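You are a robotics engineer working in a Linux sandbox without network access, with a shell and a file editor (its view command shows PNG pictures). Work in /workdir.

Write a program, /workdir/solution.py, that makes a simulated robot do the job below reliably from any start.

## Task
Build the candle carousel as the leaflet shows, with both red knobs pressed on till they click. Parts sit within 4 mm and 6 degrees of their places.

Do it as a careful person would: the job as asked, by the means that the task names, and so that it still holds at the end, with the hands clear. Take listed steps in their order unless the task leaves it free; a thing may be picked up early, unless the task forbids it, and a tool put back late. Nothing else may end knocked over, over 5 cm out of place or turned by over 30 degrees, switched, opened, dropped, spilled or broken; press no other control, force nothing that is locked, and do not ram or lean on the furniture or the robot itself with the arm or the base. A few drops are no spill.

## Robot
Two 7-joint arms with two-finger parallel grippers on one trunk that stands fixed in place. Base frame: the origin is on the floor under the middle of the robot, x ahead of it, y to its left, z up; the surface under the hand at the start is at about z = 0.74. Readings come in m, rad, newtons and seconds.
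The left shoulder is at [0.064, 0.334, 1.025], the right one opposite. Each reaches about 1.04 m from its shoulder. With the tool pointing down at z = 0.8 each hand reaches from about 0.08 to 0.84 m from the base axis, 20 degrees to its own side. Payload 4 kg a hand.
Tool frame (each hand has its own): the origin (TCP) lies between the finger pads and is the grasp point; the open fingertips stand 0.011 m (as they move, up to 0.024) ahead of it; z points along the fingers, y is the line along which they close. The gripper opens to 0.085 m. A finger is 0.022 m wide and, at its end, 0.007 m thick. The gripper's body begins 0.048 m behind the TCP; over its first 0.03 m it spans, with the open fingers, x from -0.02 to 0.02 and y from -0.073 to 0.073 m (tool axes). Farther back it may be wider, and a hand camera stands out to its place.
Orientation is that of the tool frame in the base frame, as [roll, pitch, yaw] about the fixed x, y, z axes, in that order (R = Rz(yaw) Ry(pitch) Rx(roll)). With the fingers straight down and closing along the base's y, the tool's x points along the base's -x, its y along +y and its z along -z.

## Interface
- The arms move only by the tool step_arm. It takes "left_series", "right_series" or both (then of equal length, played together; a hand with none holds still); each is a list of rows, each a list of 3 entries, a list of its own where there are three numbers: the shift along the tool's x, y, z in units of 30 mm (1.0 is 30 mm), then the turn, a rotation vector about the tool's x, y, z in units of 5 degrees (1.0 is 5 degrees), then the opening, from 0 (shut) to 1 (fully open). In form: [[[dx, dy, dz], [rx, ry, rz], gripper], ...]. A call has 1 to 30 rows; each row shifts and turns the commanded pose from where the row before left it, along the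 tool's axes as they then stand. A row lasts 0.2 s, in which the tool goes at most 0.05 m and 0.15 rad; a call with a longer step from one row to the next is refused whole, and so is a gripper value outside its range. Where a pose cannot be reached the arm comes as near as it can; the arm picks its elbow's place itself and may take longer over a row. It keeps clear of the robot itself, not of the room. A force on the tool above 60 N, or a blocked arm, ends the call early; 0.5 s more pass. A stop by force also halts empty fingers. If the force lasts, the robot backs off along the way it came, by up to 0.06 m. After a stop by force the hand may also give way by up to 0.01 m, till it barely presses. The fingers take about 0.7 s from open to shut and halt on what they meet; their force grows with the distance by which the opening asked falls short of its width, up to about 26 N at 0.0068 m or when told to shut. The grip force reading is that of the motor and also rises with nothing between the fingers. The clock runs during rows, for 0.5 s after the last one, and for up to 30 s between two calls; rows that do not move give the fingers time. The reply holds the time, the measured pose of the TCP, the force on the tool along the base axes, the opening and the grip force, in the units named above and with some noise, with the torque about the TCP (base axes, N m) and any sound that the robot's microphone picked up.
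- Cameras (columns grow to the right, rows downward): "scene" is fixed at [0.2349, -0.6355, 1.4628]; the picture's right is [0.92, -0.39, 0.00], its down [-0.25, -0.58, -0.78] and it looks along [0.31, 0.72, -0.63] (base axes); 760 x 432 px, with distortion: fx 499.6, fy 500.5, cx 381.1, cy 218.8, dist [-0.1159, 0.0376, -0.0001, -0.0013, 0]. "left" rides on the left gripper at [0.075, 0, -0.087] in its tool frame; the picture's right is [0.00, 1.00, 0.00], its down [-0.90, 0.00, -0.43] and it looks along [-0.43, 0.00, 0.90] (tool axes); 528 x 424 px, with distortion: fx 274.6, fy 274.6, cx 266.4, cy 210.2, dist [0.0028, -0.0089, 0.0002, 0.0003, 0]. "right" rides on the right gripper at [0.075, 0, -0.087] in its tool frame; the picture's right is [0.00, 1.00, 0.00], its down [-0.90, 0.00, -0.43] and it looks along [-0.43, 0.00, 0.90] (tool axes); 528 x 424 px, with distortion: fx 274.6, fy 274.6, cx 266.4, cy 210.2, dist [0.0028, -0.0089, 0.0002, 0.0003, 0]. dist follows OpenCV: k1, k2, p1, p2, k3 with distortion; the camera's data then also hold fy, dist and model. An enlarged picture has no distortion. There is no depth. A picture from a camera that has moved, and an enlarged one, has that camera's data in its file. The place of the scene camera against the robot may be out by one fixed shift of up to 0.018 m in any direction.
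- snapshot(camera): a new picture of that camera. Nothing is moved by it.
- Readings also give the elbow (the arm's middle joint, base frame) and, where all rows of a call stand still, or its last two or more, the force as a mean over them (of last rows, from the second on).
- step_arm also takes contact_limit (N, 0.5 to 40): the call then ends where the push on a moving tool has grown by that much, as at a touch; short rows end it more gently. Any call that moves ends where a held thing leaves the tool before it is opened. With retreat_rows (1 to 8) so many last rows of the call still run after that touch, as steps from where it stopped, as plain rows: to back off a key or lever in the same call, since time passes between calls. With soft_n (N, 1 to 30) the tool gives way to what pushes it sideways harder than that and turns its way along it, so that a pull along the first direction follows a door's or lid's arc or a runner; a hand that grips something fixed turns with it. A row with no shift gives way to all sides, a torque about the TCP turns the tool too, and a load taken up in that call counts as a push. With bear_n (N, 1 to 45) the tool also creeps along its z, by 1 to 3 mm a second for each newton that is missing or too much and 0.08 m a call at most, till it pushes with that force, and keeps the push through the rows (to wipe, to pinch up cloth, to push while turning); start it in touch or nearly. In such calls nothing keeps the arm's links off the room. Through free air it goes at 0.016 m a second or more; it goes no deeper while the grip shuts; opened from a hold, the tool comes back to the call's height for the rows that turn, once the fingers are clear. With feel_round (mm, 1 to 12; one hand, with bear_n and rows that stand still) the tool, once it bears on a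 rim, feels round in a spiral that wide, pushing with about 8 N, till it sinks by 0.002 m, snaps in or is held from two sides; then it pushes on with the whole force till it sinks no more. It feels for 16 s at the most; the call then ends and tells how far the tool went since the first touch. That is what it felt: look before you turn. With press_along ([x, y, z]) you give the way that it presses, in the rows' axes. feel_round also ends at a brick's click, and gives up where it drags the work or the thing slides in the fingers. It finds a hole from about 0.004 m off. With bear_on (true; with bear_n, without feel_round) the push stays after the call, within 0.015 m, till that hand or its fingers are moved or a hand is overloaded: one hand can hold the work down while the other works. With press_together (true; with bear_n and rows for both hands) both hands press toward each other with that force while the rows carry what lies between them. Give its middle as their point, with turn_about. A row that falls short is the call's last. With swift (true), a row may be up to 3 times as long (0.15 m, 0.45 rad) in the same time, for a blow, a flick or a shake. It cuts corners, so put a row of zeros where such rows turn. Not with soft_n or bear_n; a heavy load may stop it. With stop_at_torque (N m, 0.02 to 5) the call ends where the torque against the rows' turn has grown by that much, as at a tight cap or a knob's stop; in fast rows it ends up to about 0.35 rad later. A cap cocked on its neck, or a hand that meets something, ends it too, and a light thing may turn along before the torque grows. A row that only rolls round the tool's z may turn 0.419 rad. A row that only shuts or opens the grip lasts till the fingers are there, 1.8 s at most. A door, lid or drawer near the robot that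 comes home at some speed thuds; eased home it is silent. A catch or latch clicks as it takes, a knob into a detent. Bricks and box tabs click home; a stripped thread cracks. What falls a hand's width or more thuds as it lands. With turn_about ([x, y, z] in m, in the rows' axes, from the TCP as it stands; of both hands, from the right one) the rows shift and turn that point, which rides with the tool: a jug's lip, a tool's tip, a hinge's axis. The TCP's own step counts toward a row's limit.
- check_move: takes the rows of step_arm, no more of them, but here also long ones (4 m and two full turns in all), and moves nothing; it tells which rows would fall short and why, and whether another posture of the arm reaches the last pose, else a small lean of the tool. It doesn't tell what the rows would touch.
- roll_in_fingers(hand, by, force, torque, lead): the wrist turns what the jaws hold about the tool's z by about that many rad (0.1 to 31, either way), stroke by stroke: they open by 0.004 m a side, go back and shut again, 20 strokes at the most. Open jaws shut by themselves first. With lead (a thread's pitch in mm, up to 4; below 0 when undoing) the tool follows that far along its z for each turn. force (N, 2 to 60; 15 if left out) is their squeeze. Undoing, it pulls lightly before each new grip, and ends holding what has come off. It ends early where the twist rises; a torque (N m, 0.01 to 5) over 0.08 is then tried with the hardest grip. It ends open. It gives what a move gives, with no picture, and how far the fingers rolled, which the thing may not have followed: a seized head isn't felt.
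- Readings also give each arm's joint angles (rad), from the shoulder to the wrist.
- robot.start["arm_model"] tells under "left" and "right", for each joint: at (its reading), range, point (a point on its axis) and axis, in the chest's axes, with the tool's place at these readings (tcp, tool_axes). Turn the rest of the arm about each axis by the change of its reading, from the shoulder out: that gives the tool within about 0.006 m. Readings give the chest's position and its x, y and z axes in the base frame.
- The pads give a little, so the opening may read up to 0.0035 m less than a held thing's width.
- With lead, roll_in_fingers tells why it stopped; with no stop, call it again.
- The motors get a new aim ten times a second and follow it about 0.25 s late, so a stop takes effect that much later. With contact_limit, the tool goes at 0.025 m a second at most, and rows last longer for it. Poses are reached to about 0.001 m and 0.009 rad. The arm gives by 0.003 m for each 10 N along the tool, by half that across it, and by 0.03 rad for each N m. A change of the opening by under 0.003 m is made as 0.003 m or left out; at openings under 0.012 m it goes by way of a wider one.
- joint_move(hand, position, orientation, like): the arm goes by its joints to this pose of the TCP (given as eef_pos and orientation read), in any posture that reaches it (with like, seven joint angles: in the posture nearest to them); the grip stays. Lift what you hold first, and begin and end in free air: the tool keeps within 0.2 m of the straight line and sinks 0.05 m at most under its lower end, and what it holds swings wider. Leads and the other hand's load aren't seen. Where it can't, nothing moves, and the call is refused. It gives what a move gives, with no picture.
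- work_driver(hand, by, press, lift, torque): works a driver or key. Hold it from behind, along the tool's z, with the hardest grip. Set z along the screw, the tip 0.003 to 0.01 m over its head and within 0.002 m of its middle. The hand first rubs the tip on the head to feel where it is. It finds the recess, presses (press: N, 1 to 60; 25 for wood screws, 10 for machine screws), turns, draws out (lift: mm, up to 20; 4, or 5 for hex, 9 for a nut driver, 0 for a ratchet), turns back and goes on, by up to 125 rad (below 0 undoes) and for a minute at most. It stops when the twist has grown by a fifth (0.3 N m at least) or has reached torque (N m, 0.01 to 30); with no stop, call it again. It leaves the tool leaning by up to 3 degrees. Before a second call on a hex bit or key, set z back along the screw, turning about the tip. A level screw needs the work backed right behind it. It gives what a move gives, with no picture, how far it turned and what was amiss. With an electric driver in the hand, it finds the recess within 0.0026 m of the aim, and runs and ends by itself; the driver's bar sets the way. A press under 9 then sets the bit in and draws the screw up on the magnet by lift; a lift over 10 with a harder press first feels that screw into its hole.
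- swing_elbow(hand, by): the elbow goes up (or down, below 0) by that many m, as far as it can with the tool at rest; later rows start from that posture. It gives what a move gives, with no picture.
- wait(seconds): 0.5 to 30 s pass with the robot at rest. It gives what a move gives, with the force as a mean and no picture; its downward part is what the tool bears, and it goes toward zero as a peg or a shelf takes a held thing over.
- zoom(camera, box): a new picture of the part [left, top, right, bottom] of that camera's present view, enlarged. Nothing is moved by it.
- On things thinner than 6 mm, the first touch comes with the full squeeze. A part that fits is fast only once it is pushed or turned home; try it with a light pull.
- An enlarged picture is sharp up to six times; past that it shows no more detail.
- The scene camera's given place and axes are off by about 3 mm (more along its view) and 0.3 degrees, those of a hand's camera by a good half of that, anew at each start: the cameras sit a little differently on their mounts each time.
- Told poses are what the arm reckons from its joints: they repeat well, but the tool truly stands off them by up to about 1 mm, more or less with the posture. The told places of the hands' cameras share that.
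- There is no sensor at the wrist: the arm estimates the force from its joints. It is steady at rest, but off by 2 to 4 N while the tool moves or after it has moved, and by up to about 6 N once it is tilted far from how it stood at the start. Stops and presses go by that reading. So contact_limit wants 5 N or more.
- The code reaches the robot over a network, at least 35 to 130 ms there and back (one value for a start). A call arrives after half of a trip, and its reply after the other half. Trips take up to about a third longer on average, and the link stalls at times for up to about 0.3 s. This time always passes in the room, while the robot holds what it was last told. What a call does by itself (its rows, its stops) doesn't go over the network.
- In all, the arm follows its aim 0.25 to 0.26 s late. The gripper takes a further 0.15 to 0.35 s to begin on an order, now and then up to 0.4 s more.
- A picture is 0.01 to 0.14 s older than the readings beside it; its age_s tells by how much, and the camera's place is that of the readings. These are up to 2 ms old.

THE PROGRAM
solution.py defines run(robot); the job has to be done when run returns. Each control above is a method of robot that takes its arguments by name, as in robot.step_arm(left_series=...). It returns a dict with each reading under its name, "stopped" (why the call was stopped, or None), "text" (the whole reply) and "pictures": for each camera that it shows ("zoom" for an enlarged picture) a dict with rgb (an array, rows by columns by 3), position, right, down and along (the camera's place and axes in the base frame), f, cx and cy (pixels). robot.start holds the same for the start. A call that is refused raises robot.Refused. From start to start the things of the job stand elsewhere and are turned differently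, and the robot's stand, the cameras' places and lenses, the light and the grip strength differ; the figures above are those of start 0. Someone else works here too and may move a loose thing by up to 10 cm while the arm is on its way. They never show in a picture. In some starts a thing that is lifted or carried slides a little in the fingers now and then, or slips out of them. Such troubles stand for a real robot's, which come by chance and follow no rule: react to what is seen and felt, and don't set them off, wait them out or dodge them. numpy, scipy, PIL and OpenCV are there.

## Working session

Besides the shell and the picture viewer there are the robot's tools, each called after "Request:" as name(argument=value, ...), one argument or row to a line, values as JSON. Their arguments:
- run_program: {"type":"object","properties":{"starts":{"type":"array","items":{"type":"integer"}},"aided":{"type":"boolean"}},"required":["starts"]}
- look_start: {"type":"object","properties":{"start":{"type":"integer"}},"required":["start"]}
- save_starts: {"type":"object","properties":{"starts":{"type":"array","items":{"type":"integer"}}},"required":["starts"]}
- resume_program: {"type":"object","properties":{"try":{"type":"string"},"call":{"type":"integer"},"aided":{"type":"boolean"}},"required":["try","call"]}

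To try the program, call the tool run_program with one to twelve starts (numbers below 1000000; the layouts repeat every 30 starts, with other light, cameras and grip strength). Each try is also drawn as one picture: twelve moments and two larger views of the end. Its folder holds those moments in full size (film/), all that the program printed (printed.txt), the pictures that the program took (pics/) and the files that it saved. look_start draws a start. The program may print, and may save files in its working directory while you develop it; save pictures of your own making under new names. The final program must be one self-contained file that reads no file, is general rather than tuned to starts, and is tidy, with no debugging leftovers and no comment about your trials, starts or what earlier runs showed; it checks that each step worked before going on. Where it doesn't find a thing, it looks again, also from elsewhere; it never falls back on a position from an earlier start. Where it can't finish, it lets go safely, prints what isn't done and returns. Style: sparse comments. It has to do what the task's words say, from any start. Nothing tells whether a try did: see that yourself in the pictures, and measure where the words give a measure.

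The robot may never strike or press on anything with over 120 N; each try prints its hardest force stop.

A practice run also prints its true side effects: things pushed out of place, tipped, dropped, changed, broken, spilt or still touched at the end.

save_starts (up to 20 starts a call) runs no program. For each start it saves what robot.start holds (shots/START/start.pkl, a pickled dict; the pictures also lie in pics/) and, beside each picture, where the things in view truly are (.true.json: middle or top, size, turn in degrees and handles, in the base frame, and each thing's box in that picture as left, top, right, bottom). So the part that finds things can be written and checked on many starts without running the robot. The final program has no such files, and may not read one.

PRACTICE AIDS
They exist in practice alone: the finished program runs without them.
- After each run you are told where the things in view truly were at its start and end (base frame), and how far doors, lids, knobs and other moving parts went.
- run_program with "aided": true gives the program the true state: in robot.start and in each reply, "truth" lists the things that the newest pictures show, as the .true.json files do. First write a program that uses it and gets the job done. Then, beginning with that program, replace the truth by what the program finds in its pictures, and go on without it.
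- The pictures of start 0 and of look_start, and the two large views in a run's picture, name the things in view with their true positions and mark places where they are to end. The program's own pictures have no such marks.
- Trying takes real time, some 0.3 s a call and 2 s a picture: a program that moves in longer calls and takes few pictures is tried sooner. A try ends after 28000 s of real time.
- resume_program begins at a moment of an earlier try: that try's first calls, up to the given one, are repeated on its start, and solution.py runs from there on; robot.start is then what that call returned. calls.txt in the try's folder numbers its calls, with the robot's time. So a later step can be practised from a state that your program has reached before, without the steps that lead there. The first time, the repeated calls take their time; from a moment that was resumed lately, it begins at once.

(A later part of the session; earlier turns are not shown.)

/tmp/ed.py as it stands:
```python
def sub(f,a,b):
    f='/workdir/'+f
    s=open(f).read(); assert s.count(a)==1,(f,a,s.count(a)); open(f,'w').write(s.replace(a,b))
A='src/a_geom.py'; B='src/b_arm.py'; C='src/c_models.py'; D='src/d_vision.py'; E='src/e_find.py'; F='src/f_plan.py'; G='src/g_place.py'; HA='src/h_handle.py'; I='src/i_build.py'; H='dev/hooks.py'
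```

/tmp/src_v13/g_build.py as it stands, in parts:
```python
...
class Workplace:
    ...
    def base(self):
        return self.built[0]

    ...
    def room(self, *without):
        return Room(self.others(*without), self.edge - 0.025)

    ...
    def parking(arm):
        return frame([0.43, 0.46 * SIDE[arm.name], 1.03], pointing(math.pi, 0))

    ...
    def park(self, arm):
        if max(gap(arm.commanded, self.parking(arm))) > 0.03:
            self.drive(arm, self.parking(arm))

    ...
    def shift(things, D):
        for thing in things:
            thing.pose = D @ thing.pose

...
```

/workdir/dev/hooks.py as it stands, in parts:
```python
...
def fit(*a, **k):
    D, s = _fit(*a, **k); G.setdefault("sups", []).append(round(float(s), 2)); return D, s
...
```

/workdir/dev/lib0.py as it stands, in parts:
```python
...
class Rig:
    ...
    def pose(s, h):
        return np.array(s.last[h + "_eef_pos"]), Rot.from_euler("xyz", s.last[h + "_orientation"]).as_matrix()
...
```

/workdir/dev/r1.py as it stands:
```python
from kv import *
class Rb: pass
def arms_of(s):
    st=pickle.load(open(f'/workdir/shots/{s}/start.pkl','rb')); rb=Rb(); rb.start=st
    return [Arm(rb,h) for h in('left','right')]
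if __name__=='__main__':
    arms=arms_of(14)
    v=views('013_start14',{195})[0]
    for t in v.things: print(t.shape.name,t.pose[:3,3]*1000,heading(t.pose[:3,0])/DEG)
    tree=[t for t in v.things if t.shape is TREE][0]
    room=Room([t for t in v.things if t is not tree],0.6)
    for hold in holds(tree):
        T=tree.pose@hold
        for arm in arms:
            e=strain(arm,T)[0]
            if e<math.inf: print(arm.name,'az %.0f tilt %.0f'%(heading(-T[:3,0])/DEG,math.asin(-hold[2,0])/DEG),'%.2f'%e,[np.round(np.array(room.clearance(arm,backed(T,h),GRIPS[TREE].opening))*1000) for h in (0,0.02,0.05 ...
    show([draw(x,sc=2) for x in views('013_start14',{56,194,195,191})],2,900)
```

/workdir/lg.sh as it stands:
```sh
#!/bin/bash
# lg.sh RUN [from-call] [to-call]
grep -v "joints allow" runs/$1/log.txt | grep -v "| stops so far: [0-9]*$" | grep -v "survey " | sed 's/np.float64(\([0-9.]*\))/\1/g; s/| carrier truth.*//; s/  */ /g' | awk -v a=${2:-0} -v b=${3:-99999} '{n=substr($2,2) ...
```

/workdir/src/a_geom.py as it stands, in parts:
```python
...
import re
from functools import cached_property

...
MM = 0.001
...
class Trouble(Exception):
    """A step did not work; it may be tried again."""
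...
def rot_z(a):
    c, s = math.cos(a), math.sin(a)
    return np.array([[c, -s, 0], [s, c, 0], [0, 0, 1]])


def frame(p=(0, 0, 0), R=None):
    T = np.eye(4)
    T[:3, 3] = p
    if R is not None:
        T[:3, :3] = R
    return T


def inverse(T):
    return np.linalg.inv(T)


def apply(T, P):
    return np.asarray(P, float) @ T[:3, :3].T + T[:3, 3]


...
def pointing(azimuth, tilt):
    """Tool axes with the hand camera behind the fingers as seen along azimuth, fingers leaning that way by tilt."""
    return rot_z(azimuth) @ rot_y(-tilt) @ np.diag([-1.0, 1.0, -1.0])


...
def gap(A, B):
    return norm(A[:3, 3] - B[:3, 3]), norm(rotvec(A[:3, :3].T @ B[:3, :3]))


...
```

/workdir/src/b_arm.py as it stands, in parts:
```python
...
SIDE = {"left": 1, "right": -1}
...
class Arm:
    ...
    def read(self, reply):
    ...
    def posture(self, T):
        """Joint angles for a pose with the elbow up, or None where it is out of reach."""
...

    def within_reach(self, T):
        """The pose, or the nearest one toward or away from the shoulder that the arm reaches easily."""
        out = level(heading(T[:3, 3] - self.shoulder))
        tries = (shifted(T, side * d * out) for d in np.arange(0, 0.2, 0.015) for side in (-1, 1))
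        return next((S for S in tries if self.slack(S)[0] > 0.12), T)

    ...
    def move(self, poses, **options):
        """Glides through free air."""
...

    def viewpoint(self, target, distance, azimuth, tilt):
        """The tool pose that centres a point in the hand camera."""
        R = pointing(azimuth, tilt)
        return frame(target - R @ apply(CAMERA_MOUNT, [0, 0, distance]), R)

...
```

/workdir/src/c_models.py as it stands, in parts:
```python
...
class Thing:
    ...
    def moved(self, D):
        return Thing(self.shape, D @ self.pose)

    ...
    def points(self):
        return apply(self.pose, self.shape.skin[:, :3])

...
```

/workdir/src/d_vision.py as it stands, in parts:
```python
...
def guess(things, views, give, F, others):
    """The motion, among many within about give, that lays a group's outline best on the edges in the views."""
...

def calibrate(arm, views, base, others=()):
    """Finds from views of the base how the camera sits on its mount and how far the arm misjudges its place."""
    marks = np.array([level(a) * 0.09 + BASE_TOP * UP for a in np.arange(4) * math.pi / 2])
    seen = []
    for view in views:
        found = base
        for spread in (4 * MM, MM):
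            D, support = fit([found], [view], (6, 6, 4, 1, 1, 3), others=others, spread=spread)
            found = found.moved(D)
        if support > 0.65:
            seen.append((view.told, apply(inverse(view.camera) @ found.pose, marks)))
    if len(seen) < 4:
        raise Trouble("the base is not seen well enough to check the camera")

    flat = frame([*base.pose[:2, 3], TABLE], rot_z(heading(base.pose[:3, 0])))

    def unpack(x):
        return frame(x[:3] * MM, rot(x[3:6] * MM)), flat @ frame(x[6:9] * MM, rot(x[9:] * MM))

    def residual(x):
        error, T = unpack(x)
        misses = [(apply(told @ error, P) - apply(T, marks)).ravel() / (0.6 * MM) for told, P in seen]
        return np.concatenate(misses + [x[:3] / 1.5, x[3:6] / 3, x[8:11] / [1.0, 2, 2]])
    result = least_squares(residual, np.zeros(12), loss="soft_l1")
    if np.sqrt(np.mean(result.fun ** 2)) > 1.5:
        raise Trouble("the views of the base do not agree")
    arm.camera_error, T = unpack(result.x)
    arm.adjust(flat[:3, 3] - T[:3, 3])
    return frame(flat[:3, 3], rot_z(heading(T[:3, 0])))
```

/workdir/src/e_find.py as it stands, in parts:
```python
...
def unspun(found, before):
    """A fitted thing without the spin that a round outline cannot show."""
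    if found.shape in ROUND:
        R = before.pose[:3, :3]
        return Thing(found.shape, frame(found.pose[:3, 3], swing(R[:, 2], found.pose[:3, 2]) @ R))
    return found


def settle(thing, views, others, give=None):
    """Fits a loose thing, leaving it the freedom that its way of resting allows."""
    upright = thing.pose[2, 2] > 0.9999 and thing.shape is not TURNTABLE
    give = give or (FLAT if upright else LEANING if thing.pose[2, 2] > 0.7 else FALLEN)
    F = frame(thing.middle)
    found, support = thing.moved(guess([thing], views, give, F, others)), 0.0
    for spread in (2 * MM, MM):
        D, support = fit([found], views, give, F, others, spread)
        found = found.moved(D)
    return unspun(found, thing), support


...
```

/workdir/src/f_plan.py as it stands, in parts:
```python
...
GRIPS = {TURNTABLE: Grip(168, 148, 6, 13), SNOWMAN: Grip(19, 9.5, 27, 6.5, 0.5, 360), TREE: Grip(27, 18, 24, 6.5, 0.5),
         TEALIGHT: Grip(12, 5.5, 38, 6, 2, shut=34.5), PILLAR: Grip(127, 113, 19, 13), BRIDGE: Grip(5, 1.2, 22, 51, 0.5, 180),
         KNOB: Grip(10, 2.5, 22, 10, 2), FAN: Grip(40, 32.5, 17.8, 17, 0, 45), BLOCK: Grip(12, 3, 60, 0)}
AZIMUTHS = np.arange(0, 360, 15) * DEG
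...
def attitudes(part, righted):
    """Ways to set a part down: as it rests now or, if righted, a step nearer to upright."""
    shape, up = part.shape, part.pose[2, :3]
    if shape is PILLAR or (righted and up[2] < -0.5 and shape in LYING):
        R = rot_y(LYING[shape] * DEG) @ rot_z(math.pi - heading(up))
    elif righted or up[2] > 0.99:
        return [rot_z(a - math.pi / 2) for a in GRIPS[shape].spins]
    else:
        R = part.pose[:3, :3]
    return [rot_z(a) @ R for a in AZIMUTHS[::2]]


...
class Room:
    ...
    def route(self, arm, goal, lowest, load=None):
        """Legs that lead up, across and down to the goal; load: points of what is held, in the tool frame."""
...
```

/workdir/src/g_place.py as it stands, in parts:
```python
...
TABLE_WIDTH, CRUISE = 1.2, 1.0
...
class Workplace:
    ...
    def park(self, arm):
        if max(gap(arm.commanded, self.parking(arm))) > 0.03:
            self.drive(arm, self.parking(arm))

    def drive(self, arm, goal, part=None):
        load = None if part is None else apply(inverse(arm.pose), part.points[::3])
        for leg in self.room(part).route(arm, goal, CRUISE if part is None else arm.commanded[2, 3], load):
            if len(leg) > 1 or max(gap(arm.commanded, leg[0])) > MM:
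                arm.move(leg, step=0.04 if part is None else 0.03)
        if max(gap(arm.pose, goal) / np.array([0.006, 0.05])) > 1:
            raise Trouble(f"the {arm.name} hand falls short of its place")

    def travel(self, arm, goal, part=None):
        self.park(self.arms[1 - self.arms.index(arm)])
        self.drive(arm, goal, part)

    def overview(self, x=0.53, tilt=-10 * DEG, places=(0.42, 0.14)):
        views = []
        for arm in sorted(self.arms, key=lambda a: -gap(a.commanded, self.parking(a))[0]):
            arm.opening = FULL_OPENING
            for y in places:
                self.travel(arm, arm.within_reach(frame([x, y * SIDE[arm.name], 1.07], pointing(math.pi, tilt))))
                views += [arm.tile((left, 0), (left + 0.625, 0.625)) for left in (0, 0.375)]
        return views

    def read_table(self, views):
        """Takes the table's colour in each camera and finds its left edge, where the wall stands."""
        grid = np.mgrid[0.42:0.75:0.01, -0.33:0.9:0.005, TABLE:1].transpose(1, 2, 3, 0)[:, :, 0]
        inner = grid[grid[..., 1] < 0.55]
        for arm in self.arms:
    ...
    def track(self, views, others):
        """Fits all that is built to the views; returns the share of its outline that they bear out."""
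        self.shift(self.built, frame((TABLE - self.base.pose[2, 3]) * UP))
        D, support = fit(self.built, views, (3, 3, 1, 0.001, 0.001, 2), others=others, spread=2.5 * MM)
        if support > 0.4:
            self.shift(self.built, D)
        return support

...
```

```bash
cd /workdir; ./lg.sh 017_start39 80 | grep -v "creep False" | cut -c1-200 | head -70; ./lg.sh 017_start40 | grep -E "PRINT|SURVEY|RELAY|plan pil"; cat dev/r5.py; cat dev/r4.py | head -60
```

```text
 166.2 #82 confirm snowman 0.91 moved [-0.8 -0. -0. ] 0.0 deg truth d[ 0.5 -1.1 -0. ] tilt 0.0/0 yaw 50/51
 172.9 #86 jaws 0.0 -> 26.7 grip 28.9 dF [-0.2 0. 0.1]
 178.3 #89 reply step_arm fake drop | FAKE left the tool
 178.3 #89 ! drive the snowman has slipped out of the fingers 
 178.3 #89 ! lower the snowman has slipped out of the fingers 
 178.3 #89 ! seat the snowman has slipped out of the fingers 
 178.3 #89 PRINT the snowman has slipped out of the fingers; going at it again
 196.5 #106 SURVEY changed: [('snowman', '[ 512.2 -298.3 751.9] 91')] views 33
 196.5 #106 plan snowman right tilt 60 cost 1.24 goal 0 cpu 0.0
 196.5 #106 plan snowman None cpu 0.0
 196.5 #106 plan snowman None cpu 0.0
 196.5 #106 plan snowman None cpu 0.0
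 196.5 #106 plan snowman None cpu 0.0
 196.5 #106 plan snowman None cpu 0.0
 196.5 #106 plan snowman None cpu 0.0
 196.5 #106 plan snowman None cpu 0.0
 196.5 #106 plan snowman None cpu 0.0
 196.5 #106 plan snowman None cpu 0.0
 196.5 #106 plan snowman None cpu 0.0
 196.5 #106 RELAY snowman False
 196.5 #106 plan snowman right tilt 60 cost 1.09 goal 11 cpu 0.0
 196.5 #106 plan snowman right tilt 45 cost 0.99 goal 0 cpu 0.0
 216.1 #110 confirm snowman 0.88 moved [-0.2 -0.1 0.6] 3.0 deg truth d[ 1.2 -1.3 -0.7] tilt 94.4/95 yaw 140/-138
 221.6 #114 jaws 0.0 -> 26.0 grip 28.6 dF [ 1.1 0.2 -0.6]
 227.7 #119 measure snowman [0.85, 0.84] in hand [0.3 0.9 0.2] [-0.8 1.5 1.3] carrier [0. 0. 0.] 0.0 off seat [ 1.1 1.1 22.4] truth d[ 1.3 -1.6 -1.2] tilt 93.1/93 yaw 112/-167 | carrier 
 229.2 #121 measure snowman [0.82, 0.81] in hand [-0. -0.2 0.2] [-0. 0.1 0. ] carrier [0. 0. 0.] 0.0 off seat [0.1 0.5 6.9] truth d[ 1. -1.1 -0.9] tilt 91.5/91 yaw 114/-164 | carrier 
 232.5 #124 jaws 36.0 -> 36.5 grip 0.0 dF [-0.1 -0.1 0. ]
 235.4 #127 confirm snowman 0.86 moved [ 0.9 0.1 -1.2] 4.1 deg truth d[ 1.7 -1.5 -0.7] tilt 95.5/96 yaw 109/-169
 235.4 #127 Traceback (most recent call last):
 File "solution.py", line 1897, in run
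 try: _run(Spy(robot))
 ~~~~^^^^^^^^^^^^
 File "solution.py", line 1764, in run
 builder.build()
 ~~~~~~~~~~~~~^^
 File "solution.py", line 1575, in build
 self.persist(self.fit_figure, self.parts(shape)[0], side)
 ~~~~~~~~~~~~^^^^^^^^^^^^^^^^^^^^^^^^^^^^^^^^^^^^^^^^^^^^^
 File "solution.py", line 1591, in persist
 return step(*arguments)
 File "solution.py", line 1717, in fit_figure
 move = self.choose(part, goals, lambda goal: 0.15 * (options[goal][0] != 0), riders)
 File "solution.py", line 1625, in choose
 if self.relay(part, useful=lambda stood: onward(stood, dearest)):
 ~~~~~~~~~~^^^^^^^^^^^^^^^^^^^^^^^^^^^^^^^^^^^^^^^^^^^^^^^^^^^
 File "solution.py", line 1831, in g
 if after: after(self, r, st, *a, **k)
 ~~~~~^^^^^^^^^^^^^^^^^^^^^^
TypeError: <lambda>() got an unexpected keyword argument 'useful'

 235.4 #127 END cpu 40
 107.1 #53 SURVEY changed: [] views 18
 251.9 #119 PRINT the tree has slipped out of the fingers; going at it again
 272.1 #137 SURVEY changed: [('tree', '[424.4 5.6 740.5] 1')] views 38
 412.4 #219 plan pillar right tilt -0 cost 0.00 goal 0 cpu 0.0
 412.4 #219 plan pillar right tilt 15 cost 0.14 goal 8 cpu 0.1
 441.8 #233 PRINT the pillar has slipped out of the fingers; going at it again
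 462.4 #251 SURVEY changed: [('pillar', '[482.1 -24.9 750. ] 91')] views 60
 462.4 #251 plan pillar left tilt 52 cost 0.68 goal 0 cpu 0.0
 462.4 #251 plan pillar left tilt 52 cost 0.96 goal 7 cpu 0.2
 508.5 #272 plan pillar right tilt -0 cost 0.00 goal 0 cpu 0.0
 508.5 #272 plan pillar right tilt -0 cost 0.01 goal 8 cpu 0.1
 532.4 #283 PRINT the pillar has slipped out of the fingers; going at it again
 550.7 #299 SURVEY changed: [('pillar', '[ 669. -308. 749.] 0')] views 73
 550.7 #299 plan pillar right tilt -0 cost 0.00 goal 0 cpu 0.0
 550.7 #299 plan pillar right tilt -0 cost 0.01 goal 8 cpu 0.2
from r4 import *
import q1,io,contextlib
def stage(s,upto):
    arms,things=q1.layout(s); things=[Thing(SH[t.shape.name],t.pose) for t in things]
    base=[t for t in things if t.shape is BASE][0]
    S=Sim(arms_of(s),[base],[t for t in things if t is not base],max(0.62,max(t.points[:,1].max() for t in things)+0.04)); S.log=[]
    foot=0.007; P=[(TURNTABLE,[(0,0,foot)]),(SNOWMAN,[(0,-.03,.0285)]),(TREE,[(0,.03,.0285)]),(TEALIGHT,[(k*RING_X,RING_Y,.02) for k in(-1,1)]),(PILLAR,[(k*POST_X,0,foot) for k in(-1,1)]),(BRIDGE,[(0,0,.14)]),(KNOB,[(k*POST_X,0,.15) for k in(-1,1)])]
    for sh,pl in P:
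        if sh is upto: return S,pl
        for p in pl:
            if S.parts(sh): t=S.parts(sh)[0]; t.pose=base.pose@frame(p); S.loose.remove(t); S.built.append(t)
rng=np.random.default_rng(int(sys.argv[1]))
for it in range(int(sys.argv[2])):
    sh,lean=[(PILLAR,90),(TURNTABLE,107),(TREE,103),(SNOWMAN,90),(KNOB,90),(KNOB,170),(TEALIGHT,180),(PILLAR,90)][it%8]
    s=int(rng.integers(20)); S,pl=stage(s,sh)
    if not S.parts(sh) or not S.parts(BLOCK) or (sh is not TURNTABLE and S.built[1].shape is not TURNTABLE): continue
    p=S.parts(sh)[0]; o=p.pose[:3,3].copy(); tree=S.room(p).tree
    for _ in range(999):
        T=resting(sh,lean*DEG,rng.uniform(0,6.3),TABLE); c=o+rng.uniform()*(S.base.middle-o)+rng.normal(size=3)*0.05
        p.pose=shifted(T,(c-apply(T,sh.middle*UP))*[1,1,0]); Q=p.points
        if tree.query(Q)[0].min()>0.006 and Q[:,0].min()>0.4 and Q[:,0].max()<0.76 and norm((p.middle-S.base.middle)[:2])>0.11 and (abs(apply(inverse(S.parts(BLOCK)[0].pose),p.middle))[:2]>[.115,.03]).any(): break
    where=(p.middle*1000).round(),round(heading(p.pose[:3,2])/DEG),round(tree.query(Q)[0].min()*1000); t0=time.time()
    try:
        with contextlib.redirect_stdout(io.StringIO()) as f:
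            if sh in(TREE,SNOWMAN): S.persist(S.fit_figure,p,1 if sh is TREE else -1)
            else: S.persist(S.fit_part,p,frame(pl[int(rng.integers(len(pl)))]))
        r='ok'
    except Trouble as e: r='FAIL '+str(e)
    print(sh.name,lean,s,*where,r,[l for l in S.log if l!='survey'][:5],f.getvalue().count('free way'),'%.0fs'%(time.time()-t0),flush=True)
from r1 import *
class Sim(Builder):
    def __init__(s,arms,built,loose,edge=0.62):
        s.arms,s.built,s.loose,s.edge,s.block_moved,s.fast,s.tried=arms,built,loose,edge,False,[],[]
    def carry(s,part,move,carrier,local,entry):
        arm=move.arm; T=part.pose@move.hold
        arm.opening=opening_for(part); arm.commanded=s.parking(arm); arm.width=arm.opening
        s.room().route(arm,s.above(part,T),CRUISE)
        arm.commanded=shifted(T,0.035*UP); arm.width=GRIPS[part.shape].width
        s.room(part).route(arm,shifted(carrier.pose@local@move.hold,(entry+0.022)*UP),arm.commanded[2,3],apply(inverse(move.hold),part.shape.skin[::3,:3]))
        s.log.append('%s %s%.0f/%.0f h%.0f'%('relay' if carrier is FLOOR else 'seat',arm.name[0],np.sign(-move.hold[2,0])*angle(-move.hold[:3,2],UP)/DEG,angle(-T[:3,2],UP)/DEG,
             move.hold[2,3]*1000))
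        part.pose=carrier.pose@local; arm.commanded=s.parking(arm); arm.clicked=True
    def confirm(s,*a): pass
    def read_nose(s,*a): pass
    def survey(s): s.log.append('survey')
    def grasp(s,arm,part,hold): s.log.append('slide'); arm.glide=lambda *a,**k:None
    def let_go(s,*a): pass
    def spin(s,yaw):
        r=s.riders(); s.shift(r,s.base.pose@frame((BASE_TOP-SOCKET)*UP,rot_z(yaw))@inverse(r[0].pose))
if __name__=='__main__':
    v=views('013_start14',{195})[0]; n=len(v.built)
    S=Sim(arms_of(14),v.things[:n],v.things[n:]); S.log=[]
    t0=time.time(); S.persist(S.fit_figure,S.parts(TREE)[0],1); print(S.log,time.time()-t0,S.parts(BLOCK)[0].pose[:3,3])
    v=views('013_start1',{249})[0]; n=len(v.built)
    S=Sim(arms_of(1),v.things[:n],v.things[n:]); S.log=[]
    p=S.parts(PILLAR)[0]; p.pose=shifted(resting(PILLAR,90*DEG,heading(np.array([0.505-0.582,-0.304+0.313])),TABLE),[0.582,-0.313,0])
    t0=time.time(); S.persist(S.fit_part,p,frame([-POST_X,0,0.007])); print(S.log,time.time()-t0)
```

```bash
cd /workdir; rm -rf /tmp/src_v17; cp -r src /tmp/src_v17; PYTHONPATH=/tmp python3 - <<'E'
from ed import *
# ---- align, calibrate
sub(D,'''def calibrate(arm, views, base, others=()):''','''def align(things, views, give, F, others=()):
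    """Like fit, but from farther off."""
    D = guess(things, views, give, F, others)
    for spread in (2 * MM, MM):
        step, support = fit([thing.moved(D) for thing in things], views, give, F, others, spread)
        D = step @ D
    return D, support


def calibrate(arm, views, base):''')
sub(D,'''        found = base
        for spread in (4 * MM, MM):
            D, support = fit([found], [view], (6, 6, 4, 1, 1, 3), others=others, spread=spread)
            found = found.moved(D)
        if support > 0.65:
            seen.append((view.told, apply(inverse(view.camera) @ found.pose, marks)))''','''        D, support = align([base], [view], (6, 6, 4, 1, 1, 3), frame(base.middle))
        if support > 0.75:
            seen.append((view.told, apply(inverse(view.camera) @ D @ base.pose, marks)))''')
sub(E,'''    F = frame(thing.middle)
    found, support = thing.moved(guess([thing], views, give, F, others)), 0.0
    for spread in (2 * MM, MM):
        D, support = fit([found], views, give, F, others, spread)
        found = found.moved(D)
    return unspun(found, thing), support''','''    D, support = align([thing], views, give, frame(thing.middle), others)
    return unspun(thing.moved(D), thing), support''')
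sub(G,'''        D, support = fit(self.built, views, (3, 3, 1, 0.001, 0.001, 2), others=others, spread=2.5 * MM)
        if support > 0.4:
            self.shift(self.built, D)
        return support''','''        fits = [fit(self.built, views, (3, 3, 1, 0.001, 0.001, 2), others=others, spread=2.5 * MM)]
        if fits[0][1] < 0.7:
            fits.append(align(self.built, views, (7, 7, 1, 0.001, 0.001, 4), self.base.pose, others))
        D, support = max(fits, key=lambda f: f[1])
        if support > 0.4:
            self.shift(self.built, D)
        return support''')
sub(G,'''"""Fits all that is built to the views; returns the share of its outline that they bear out."""''','''"""Fits all that is built to the views; returns the share of its outline that they bear out."""''')
# ---- posture
sub(B,'''    def within_reach(self, T):''','''    def astray(self):
        """Whether the wrist has flipped, or the elbow has wandered from the posture that the plans reckon with."""
        q = self.posture(self.pose)
        return self.joints[5] < 0 or (q is not None and q[5] > 0.8 and abs(self.joints - q)[4:].max() > 0.5)

    def within_reach(self, T):''')
sub(B,'''    def viewpoint(self''','''    def take_posture(self, T):
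        orientation = Rotation.from_matrix(T[:3, :3]).as_euler("xyz")
        with suppress(self.robot.Refused):
            self.read(self.robot.joint_move(hand=self.name, position=(T[:3, 3] - self.offset).tolist(),
                                            orientation=orientation.tolist(), like=self.posture(T).tolist()))
            self.commanded = self.pose

    def viewpoint(self''')
sub(A,'''from functools import''','''from collections import Counter
from contextlib import suppress
from functools import''')
sub(G,'''        if max(gap(arm.commanded, self.parking(arm))) > 0.03:
            self.drive(arm, self.parking(arm))

    def drive(self, arm, goal, part=None):
        load = None if part is None else apply(inverse(arm.pose), part.points[::3])
        for leg in self.room(part).route(arm, goal, CRUISE if part is None else arm.commanded[2, 3], load):
            if len(leg) > 1 or max(gap(arm.commanded, leg[0])) > MM:
                arm.move(leg, step=0.04 if part is None else 0.03)
        if max(gap(arm.pose, goal) / np.array([0.006, 0.05])) > 1:
            raise Trouble(f"the {arm.name} hand falls short of its place")

    def travel(self, arm, goal, part=None):
        self.park(self.arms[1 - self.arms.index(arm)])
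        self.drive(arm, goal, part)
''','''        if max(gap(arm.commanded, self.parking(arm))) > 0.03:
            self.straighten(arm)
            self.drive(arm, self.parking(arm))

    def straighten(self, arm):
        """Restores a posture that has gone astray, high above the table."""
        if arm.astray():
            T = frame([0.45, 0.33 * SIDE[arm.name], 1.08], pointing(math.pi, 0))
            with suppress(Trouble):
                self.drive(arm, T)
            if arm.pose[2, 3] > 1.04:
                arm.take_posture(T)

    def drive(self, arm, goal, part=None):
        load = None if part is None else apply(inverse(arm.pose), part.points[::3])
        legs = self.room(part).route(arm, goal, CRUISE if part is None else arm.commanded[2, 3], load)
        for leg, tolerance in zip(legs, ([0.03, 0.2], [0.015, 0.1], [0.006, 0.05])):
            if len(leg) > 1 or max(gap(arm.commanded, leg[0])) > MM:
                arm.move(leg, step=0.04 if part is None else 0.03)
            if (np.array(gap(arm.pose, leg[-1])) > tolerance).any():
                raise Trouble(f"the {arm.name} hand falls short of its place")

    def travel(self, arm, goal, part=None):
        self.park(self.arms[1 - self.arms.index(arm)])
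        if part is None:
            self.straighten(arm)
        self.drive(arm, goal, part)
''')
sub(F,'''    elif righted or up[2] > 0.99:
        return [rot_z(a - math.pi / 2) for a in GRIPS[shape].spins]''','''    elif righted or up[2] > 0.99:
        return [rot_z(a - math.pi / 2) for a in (AZIMUTHS if righted else GRIPS[shape].spins)]''')
E
grep -n "persist\|self.tried\|circle\|ruled_out" src/*.py | cut -c1-160
```

```text
src/e_find.py:63:            cv2.circle(mask, centre, int(radius), 0, -1)
src/e_find.py:167:def search(shape, views, others, area, fallen=False, floor=TABLE, hints=(), ruled_out=()):
src/e_find.py:198:            if sure > best[1] and not coincides(found, ruled_out):
src/g_place.py:25:        self.loose, self.built, self.fast, self.ruled_out = [], [], [], []
src/g_place.py:113:        found = [search(shape, views, others, area, hints=hints, ruled_out=self.ruled_out)]
src/g_place.py:117:                found.append(search(shape, views, others, where, True, floor, ruled_out=self.ruled_out))
src/g_place.py:133:            base.pose = calibrate(arm, self.circle(arm), base)
src/g_place.py:137:    def circle(self, arm):
src/g_place.py:163:            if support > 0.65 and not coincides(found, self.ruled_out + self.others(thing)):
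src/g_place.py:177:            self.ruled_out = [other for other in self.ruled_out if other.shape is not thing.shape]
src/g_place.py:231:            self.ruled_out.append(Thing(thing.shape, thing.pose))
src/i_build.py:11:        self.persist(self.first_survey)
src/i_build.py:14:        self.persist(self.read_pockets)
src/i_build.py:16:            self.persist(self.fit_figure, self.parts(shape)[0], side)
src/i_build.py:17:        self.persist(self.spin, 0.0)
src/i_build.py:24:    def persist(self, step, *arguments):
src/i_build.py:26:        self.tried = []
src/i_build.py:44:            self.persist(step, part, frame(place))
src/i_build.py:49:            return extra(goal) + sum(0.7 * (arm is move.arm and gap(hold, move.hold)[1] < 0.5) for move in self.tried)
src/i_build.py:64:                    self.tried.append(move)
```

```bash
cd /workdir; ls; ls src dev; wc -l src/*.py dev/hooks.py; cat mk.sh; cat src/a_geom.py src/b_arm.py
```

```text
__pycache__
dev
lg.sh
mk.sh
mont.py
pics
runs
shots
show_starts.py
solution.py
src
start0
dev:
hooks.py
k0.py
k1.py
kv.py
lib0.py
log.py
m1.py
mk.py
o1.py
o10.py
o11.py
o2.py
o3.py
o4.py
o5.py
o6.py
o7.py
o8.py
o9.py
off.py
p1.py
p2.py
pfit.py
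q1.py
r1.py
r2.py
r3.py
r4.py
r5.log
r5.py
r5b.log
rect.py
s1.py
s2.py
s3.py
s4.py
s5.py
s6.py
s7.py
s8.py
s9.py
t1.py
t2.py
t3.py
t4.py
t5.py
t6.py
x_post.py
x_press.py
x_tea.py

src:
a_geom.py
b_arm.py
c_models.py
d_vision.py
e_find.py
f_plan.py
g_place.py
h_handle.py
i_build.py
  126 src/a_geom.py
  225 src/b_arm.py
  185 src/c_models.py
  238 src/d_vision.py
  200 src/e_find.py
  200 src/f_plan.py
  232 src/g_place.py
  185 src/h_handle.py
  208 src/i_build.py
  136 dev/hooks.py
 1935 total
#!/bin/bash
cd /workdir
if [ "$1" = final ]; then cat src/*.py > solution.py; else cat src/*.py dev/hooks.py > solution.py; fi
python3 -m py_compile solution.py && python3 -m pyflakes solution.py 2>/dev/null | grep -v redefinition | head
"""Builds the candle carousel: turntable, figures, tealights, pillars, bridge, knobs, fan."""
import math
import re
from collections import Counter
from contextlib import suppress
from functools import cached_property

import cv2
import numpy as np
from scipy.optimize import least_squares
from scipy.spatial import cKDTree
from scipy.spatial.transform import Rotation
from scipy.special import expit

MM = 0.001
DEG = math.pi / 180
TABLE = 0.74
LEAFLETS_X, LEAFLETS_TOP = 0.775, 1.01
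UP = np.array([0.0, 0.0, 1.0])


class Trouble(Exception):
    """A step did not work; it may be tried again."""


class Lost(Trouble):
    """Something is not where it was thought to be."""


# ---------------------------------------------------------------- geometry

def rot(v):
    return cv2.Rodrigues(np.asarray(v, float))[0]


def rotvec(R):
    return Rotation.from_matrix(R).as_rotvec()


def rot_y(a):
    c, s = math.cos(a), math.sin(a)
    return np.array([[c, 0, s], [0, 1, 0], [-s, 0, c]])


def rot_z(a):
    c, s = math.cos(a), math.sin(a)
    return np.array([[c, -s, 0], [s, c, 0], [0, 0, 1]])


def frame(p=(0, 0, 0), R=None):
    T = np.eye(4)
    T[:3, 3] = p
    if R is not None:
        T[:3, :3] = R
    return T


def inverse(T):
    return np.linalg.inv(T)


def apply(T, P):
    return np.asarray(P, float) @ T[:3, :3].T + T[:3, 3]


def shifted(T, d):
    return frame(T[:3, 3] + d, T[:3, :3])


def turned(T, R, about):
    return frame(about + R @ (T[:3, 3] - about), R @ T[:3, :3])


def norm(v):
    return float(np.linalg.norm(v))


def unit(v):
    return v / np.maximum(np.linalg.norm(v, axis=-1, keepdims=True), 1e-12)


def wrap(a, period=2 * math.pi):
    return (a + period / 2) % period - period / 2


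def heading(v):
    return math.atan2(v[1], v[0])


def level(a):
    return np.array([math.cos(a), math.sin(a), 0.0])


def angle(a, b):
    return math.acos(np.clip(unit(a) @ unit(b), -1, 1))


def swing(a, b):
    """The least rotation that takes direction a to b."""
    axis = np.cross(a, b)
    return rot(unit(axis if norm(axis) > 1e-9 else np.cross(a, [0.6, 0.8, 0.0])) * angle(a, b))


def pointing(azimuth, tilt):
    """Tool axes with the hand camera behind the fingers as seen along azimuth, fingers leaning that way by tilt."""
    return rot_z(azimuth) @ rot_y(-tilt) @ np.diag([-1.0, 1.0, -1.0])


def between(A, B, t):
    R = A[:3, :3] @ rot(rotvec(A[:3, :3].T @ B[:3, :3]) * t)
    return frame(A[:3, 3] + t * (B[:3, 3] - A[:3, 3]), R)


def gap(A, B):
    return norm(A[:3, 3] - B[:3, 3]), norm(rotvec(A[:3, :3].T @ B[:3, :3]))


def path_through(poses, step, turn):
    out = []
    for A, B in zip(poses, poses[1:]):
        d, a = gap(A, B)
        n = max(1, math.ceil(max(d / step, a / turn)))
        out += [between(A, B, (i + 1) / n) for i in range(n)]
    return out


# ---------------------------------------------------------------- arms

UPPER_ARM, FOREARM, WRIST = 0.421, 0.314, 0.31
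SIDE = {"left": 1, "right": -1}
JOINT_SIGNS = {"left": np.array([-1, 1, 1, 1, 1, 1, 1]), "right": np.array([1, 1, -1, 1, -1, 1, -1])}
JOINT_LOW = np.array([-2.5, -0.05, -3.05, 0.15, -2.5, 0.0, -3.05])
JOINT_HIGH = np.array([2.5, 2.2, 3.05, 2.53, 2.5, 2.04, 3.05])
FULL_OPENING = 0.085
CAMERA_MOUNT = frame([0.075, 0, -0.087], np.array([[0, -0.903, -0.43], [1, 0, 0], [0, -0.43, 0.903]]))


def fingertip(opening):
    return -0.033 + math.sqrt(0.057 ** 2 - (opening / 2 - 0.0063) ** 2)


def hand_boxes(opening):
    """Rows of (low corner, high corner) in the tool frame; the first six are the fingers."""
    w, t = opening / 2 / MM, fingertip(opening) / MM
    boxes = []
    for x, inner, outer, back, front in ((11, w, w + 7, t - 7, t), (11, w, w + 14, t - 39, t - 6),
                                         (18, w - 2, w + 31, -50, t - 39)):
        boxes += [[-x, inner, back, x, outer, front], [-x, -outer, back, x, -inner, front]]
    boxes += [[-20, -73, -103, 20, 73, -48], [-39, -24, -330, 39, 24, -101], [-28, -39, -330, 28, 39, -101],
              [35, -15, -128, 100, 15, -83], [30, -52, -172, 80, 52, -137], [-58, -22, -123, -28, 22, -84]]
    return np.array(boxes).reshape(-1, 2, 3) * MM


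def box_distance(boxes, P):
    """Signed distance of each point (columns) to each box (rows)."""
    d = np.maximum(boxes[:, None, 0] - P, P - boxes[:, None, 1])
    return np.sqrt((np.maximum(d, 0) ** 2).sum(-1)) + np.minimum(d.max(-1), 0)


def boxes_hide(boxes, P, eye):
    t = (boxes[:, :, None] - P) / (eye - P + 1e-12)
    near, far = t.min(1).max(-1), t.max(1).min(-1)
    return ((near < far) & (far > 0) & (near < 1)).any(0)


def box_corners(boxes):
    pick = np.array([[i, j, k] for i in (0, 1) for j in (0, 1) for k in (0, 1)])
    return boxes[:, pick, np.arange(3)].reshape(-1, 3)


class Arm:
    def __init__(self, robot, name):
        self.robot, self.name = robot, name
        self.shoulder = np.array([0.06, 0.33 * SIDE[name], 1.025])
        self.camera_error, self.offset = np.eye(4), np.zeros(3)
        self.opening = FULL_OPENING
        self.held = self.hold = self.table_colour = None
        self.clicked = False
        self.read(robot.start)
        self.commanded = self.pose

    def read(self, reply):
        name = self.name
        axes = Rotation.from_euler("xyz", reply[name + "_orientation"]).as_matrix()
        self.pose = frame(self.offset + reply[name + "_eef_pos"], axes)
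        self.width = reply[name + "_width"]
        self.force = np.array(reply[name + "_force"], float)
        self.joints = np.array(reply[name + "_joint angles"], float)
        for sound in re.findall(r"snap|click|pop", " ".join(re.findall(r"heard:.*", reply["text"]))):
            self.clicked = sound != "pop"
        if self.held and (self.width < GRIPS[self.held.shape].width / 2 or "left the tool" in reply["text"]):
            self.held = None
        if self.held:
            self.held.pose = self.pose @ self.hold

    def adjust(self, offset):
        self.pose, self.commanded = (shifted(T, offset - self.offset) for T in (self.pose, self.commanded))
        self.offset = offset

    def posture(self, T):
        """Joint angles for a pose with the elbow up, or None where it is out of reach."""
        w = T[:3, 3] - WRIST * T[:3, 2] - self.shoulder
        d = norm(w)
        if not 0.25 < d < UPPER_ARM + FOREARM:
            return None
        bend = math.acos((d * d - UPPER_ARM ** 2 - FOREARM ** 2) / (2 * UPPER_ARM * FOREARM))
        pitch = math.acos(w[2] / d) - math.acos((UPPER_ARM ** 2 - FOREARM ** 2 + d * d) / (2 * d * UPPER_ARM))
        M = (rot_z(heading(w)) @ rot_y(pitch + bend)).T @ T[:3, :3]
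        wrist = [math.atan2(M[1, 2], M[0, 2]), math.acos(min(1, max(-1, M[2, 2]))), math.atan2(-M[2, 1], M[2, 0])]
        return np.array([heading(w), pitch, 0, bend] + wrist) * JOINT_SIGNS[self.name]

    def slack(self, T):
        """How far the joints stay from their limits at a pose (rad), and the wrist's roll there."""
        q = self.posture(T)
        if q is None:
            return -1.0, 0.0
        return float(min((q - JOINT_LOW).min(), (JOINT_HIGH - q).min())), float(q[6])

    def astray(self):
        """Whether the wrist has flipped, or the elbow has wandered from the posture that the plans reckon with."""
        q = self.posture(self.pose)
        return self.joints[5] < 0 or (q is not None and q[5] > 0.8 and abs(self.joints - q)[4:].max() > 0.5)

    def within_reach(self, T):
        """The pose, or the nearest one toward or away from the shoulder that the arm reaches easily."""
        out = level(heading(T[:3, 3] - self.shoulder))
        tries = (shifted(T, side * d * out) for d in np.arange(0, 0.2, 0.015) for side in (-1, 1))
        return next((S for S in tries if self.slack(S)[0] > 0.12), T)

    def sweep(self, A, B):
        """Poses from A to B along which the wrist rolls evenly, so that it never meets its stop."""
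        first, last = self.slack(A)[1], self.slack(B)[1]
        lean = rotvec(swing(A[:3, 2], B[:3, 2]))
        count = math.ceil(max(gap(A, B)[0] / 0.02, norm(lean) / 0.12, abs(last - first) / 0.12, 1))
        poses = []
        for t in np.arange(1, count) / count:
            T = frame(A[:3, 3] + t * (B[:3, 3] - A[:3, 3]), rot(lean * t) @ A[:3, :3])
            poses.append(self.rolled(T, first + t * (last - first) - self.slack(T)[1]))
        return poses + [B]

    def rolled(self, T, by):
        return T @ frame(R=rot_z(by * SIDE[self.name]))

    def rows(self, poses):
        """Rows for step_arm, in the steps of 0.1 mm and 1 mrad that the robot keeps, and the pose after each."""
        T, rows, reached = self.commanded, [], []
        for goal in poses:
            d = np.round(T[:3, :3].T @ (goal[:3, 3] - T[:3, 3]), 4)
            w = np.round(rotvec(T[:3, :3].T @ goal[:3, :3]), 3)
            rows.append([(d / 0.03).tolist(), (w / (5 * DEG)).tolist(), self.opening / FULL_OPENING])
            T = T @ frame(d, rot(w))
            reached.append(T)
        return rows, reached

    def play(self, poses, free=True, **options):
        """Runs through the poses, a row each; returns why it was stopped, if it was."""
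        for first in range(0, len(poses), 30):
            rows, reached = self.rows(poses[first:first + 30])
            try:
                reply = self.robot.step_arm(**{self.name + "_series": rows}, **options)
            except self.robot.Refused as refusal:
                raise Trouble(f"a move was refused: {refusal}")
            self.read(reply)
            self.commanded = reached[-1]
            if reply["stopped"] or (free and gap(self.commanded, self.pose)[0] > 0.02):
                self.commanded = self.pose
                if reply["stopped"]:
                    return reply["stopped"]
        if free:
            self.commanded = between(self.commanded, self.pose, 0.25)
        return None

    def glide(self, poses, step=0.04, turn=0.13, rest=1, **options):
        """Moves through the poses, easing in and out."""
        poses = [self.commanded] + list(poses)
        lengths = [max(d / step, a / turn, 1e-6) for d, a in map(gap, poses, poses[1:])]
        marks = np.concatenate([[0], np.cumsum(lengths)])
        n = math.ceil(marks[-1]) + (2 if marks[-1] > 0.5 else 0)
        pace = np.minimum(1, np.minimum(np.arange(n) + 0.7, n - np.arange(n) - 0.3) / 2.5)
        path = []
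        for s in np.cumsum(pace) / pace.sum() * marks[-1]:
            i = min(np.searchsorted(marks, s, "right") - 1, len(lengths) - 1)
            path.append(between(poses[i], poses[i + 1], (s - marks[i]) / lengths[i]))
        return self.play(path + [path[-1]] * rest, **options)

    def move(self, poses, **options):
        """Glides through free air."""
        load = self.held
        stopped = self.glide(poses, **options)
        if load and not self.held:
            raise Lost(f"the {load.shape.name} has slipped out of the fingers")
        if stopped:
            raise Lost(f"the {self.name} hand was stopped: {stopped}")

    def creep(self, T, limit, step=0.002):
        """Moves slowly to a pose; returns whether something was in the way."""
        path = path_through([self.commanded, T], step, 0.03)
        return self.play(path, free=False, contact_limit=limit) is not None

    def press(self, most=42, travel=4 * MM):
        """Pushes straight down, harder and harder, till there is a click or the hand has sunk by travel."""
        start, aim, unloaded = self.pose, self.commanded, self.force[2]
        for _ in range(24):
            drift = (self.pose - start)[:3, 3]
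            if self.clicked or self.force[2] - unloaded > most or drift[2] < -travel:
                break
            T = shifted(self.commanded, -0.6 * drift * [1, 1, 0] - 2 * MM * UP)
            T[:3, :3] = rot(0.6 * rotvec(start[:3, :3] @ self.pose[:3, :3].T)) @ T[:3, :3]
            if self.play([between(self.commanded, T, 0.5), T], free=False):
                break
        self.play(path_through([self.commanded, shifted(aim, (self.pose - start)[2, 3] * UP)], 3 * MM, 1), free=False)

    def jaws(self, opening):
        self.opening = min(opening, FULL_OPENING)
        for _ in range(3):
            if not self.play([self.commanded], free=False):
                break

    def raise_elbow(self):
        self.read(self.robot.swing_elbow(hand=self.name, by=0.3))
        self.commanded = self.pose

    def take_posture(self, T):
        orientation = Rotation.from_matrix(T[:3, :3]).as_euler("xyz")
        with suppress(self.robot.Refused):
            self.read(self.robot.joint_move(hand=self.name, position=(T[:3, 3] - self.offset).tolist(),
                                            orientation=orientation.tolist(), like=self.posture(T).tolist()))
            self.commanded = self.pose

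    def viewpoint(self, target, distance, azimuth, tilt):
        """The tool pose that centres a point in the hand camera."""
        R = pointing(azimuth, tilt)
        return frame(target - R @ apply(CAMERA_MOUNT, [0, 0, distance]), R)

    def tile(self, low, high):
        """An enlarged picture of a part of the view, given in shares of its width and height."""
        size = np.array(self.robot.start["pictures"][self.name]["rgb"].shape[1::-1])
        box = [int(round(v)) for v in (*(low * size), *(high * size))]
        return View(self.robot.zoom(camera=self.name, box=box)["pictures"]["zoom"], self)

    def picture(self, points):
        """An enlarged picture that takes in the points."""
        lens = self.robot.start["pictures"][self.name]
        P = apply(inverse(self.pose @ CAMERA_MOUNT), points)
        uv = lens["f"] * P[:, :2] / np.maximum(P[:, 2:], 0.02) + [lens["cx"], lens["cy"]]
        uv = np.clip(uv / lens["rgb"].shape[1::-1], 0, 1)
        half = max(np.ptp(uv, axis=0).max(), 1 / 6) / 2
        middle = np.clip((uv.min(0) + uv.max(0)) / 2, half, 1 - half)
        return self.tile(middle - half, middle + half)
```

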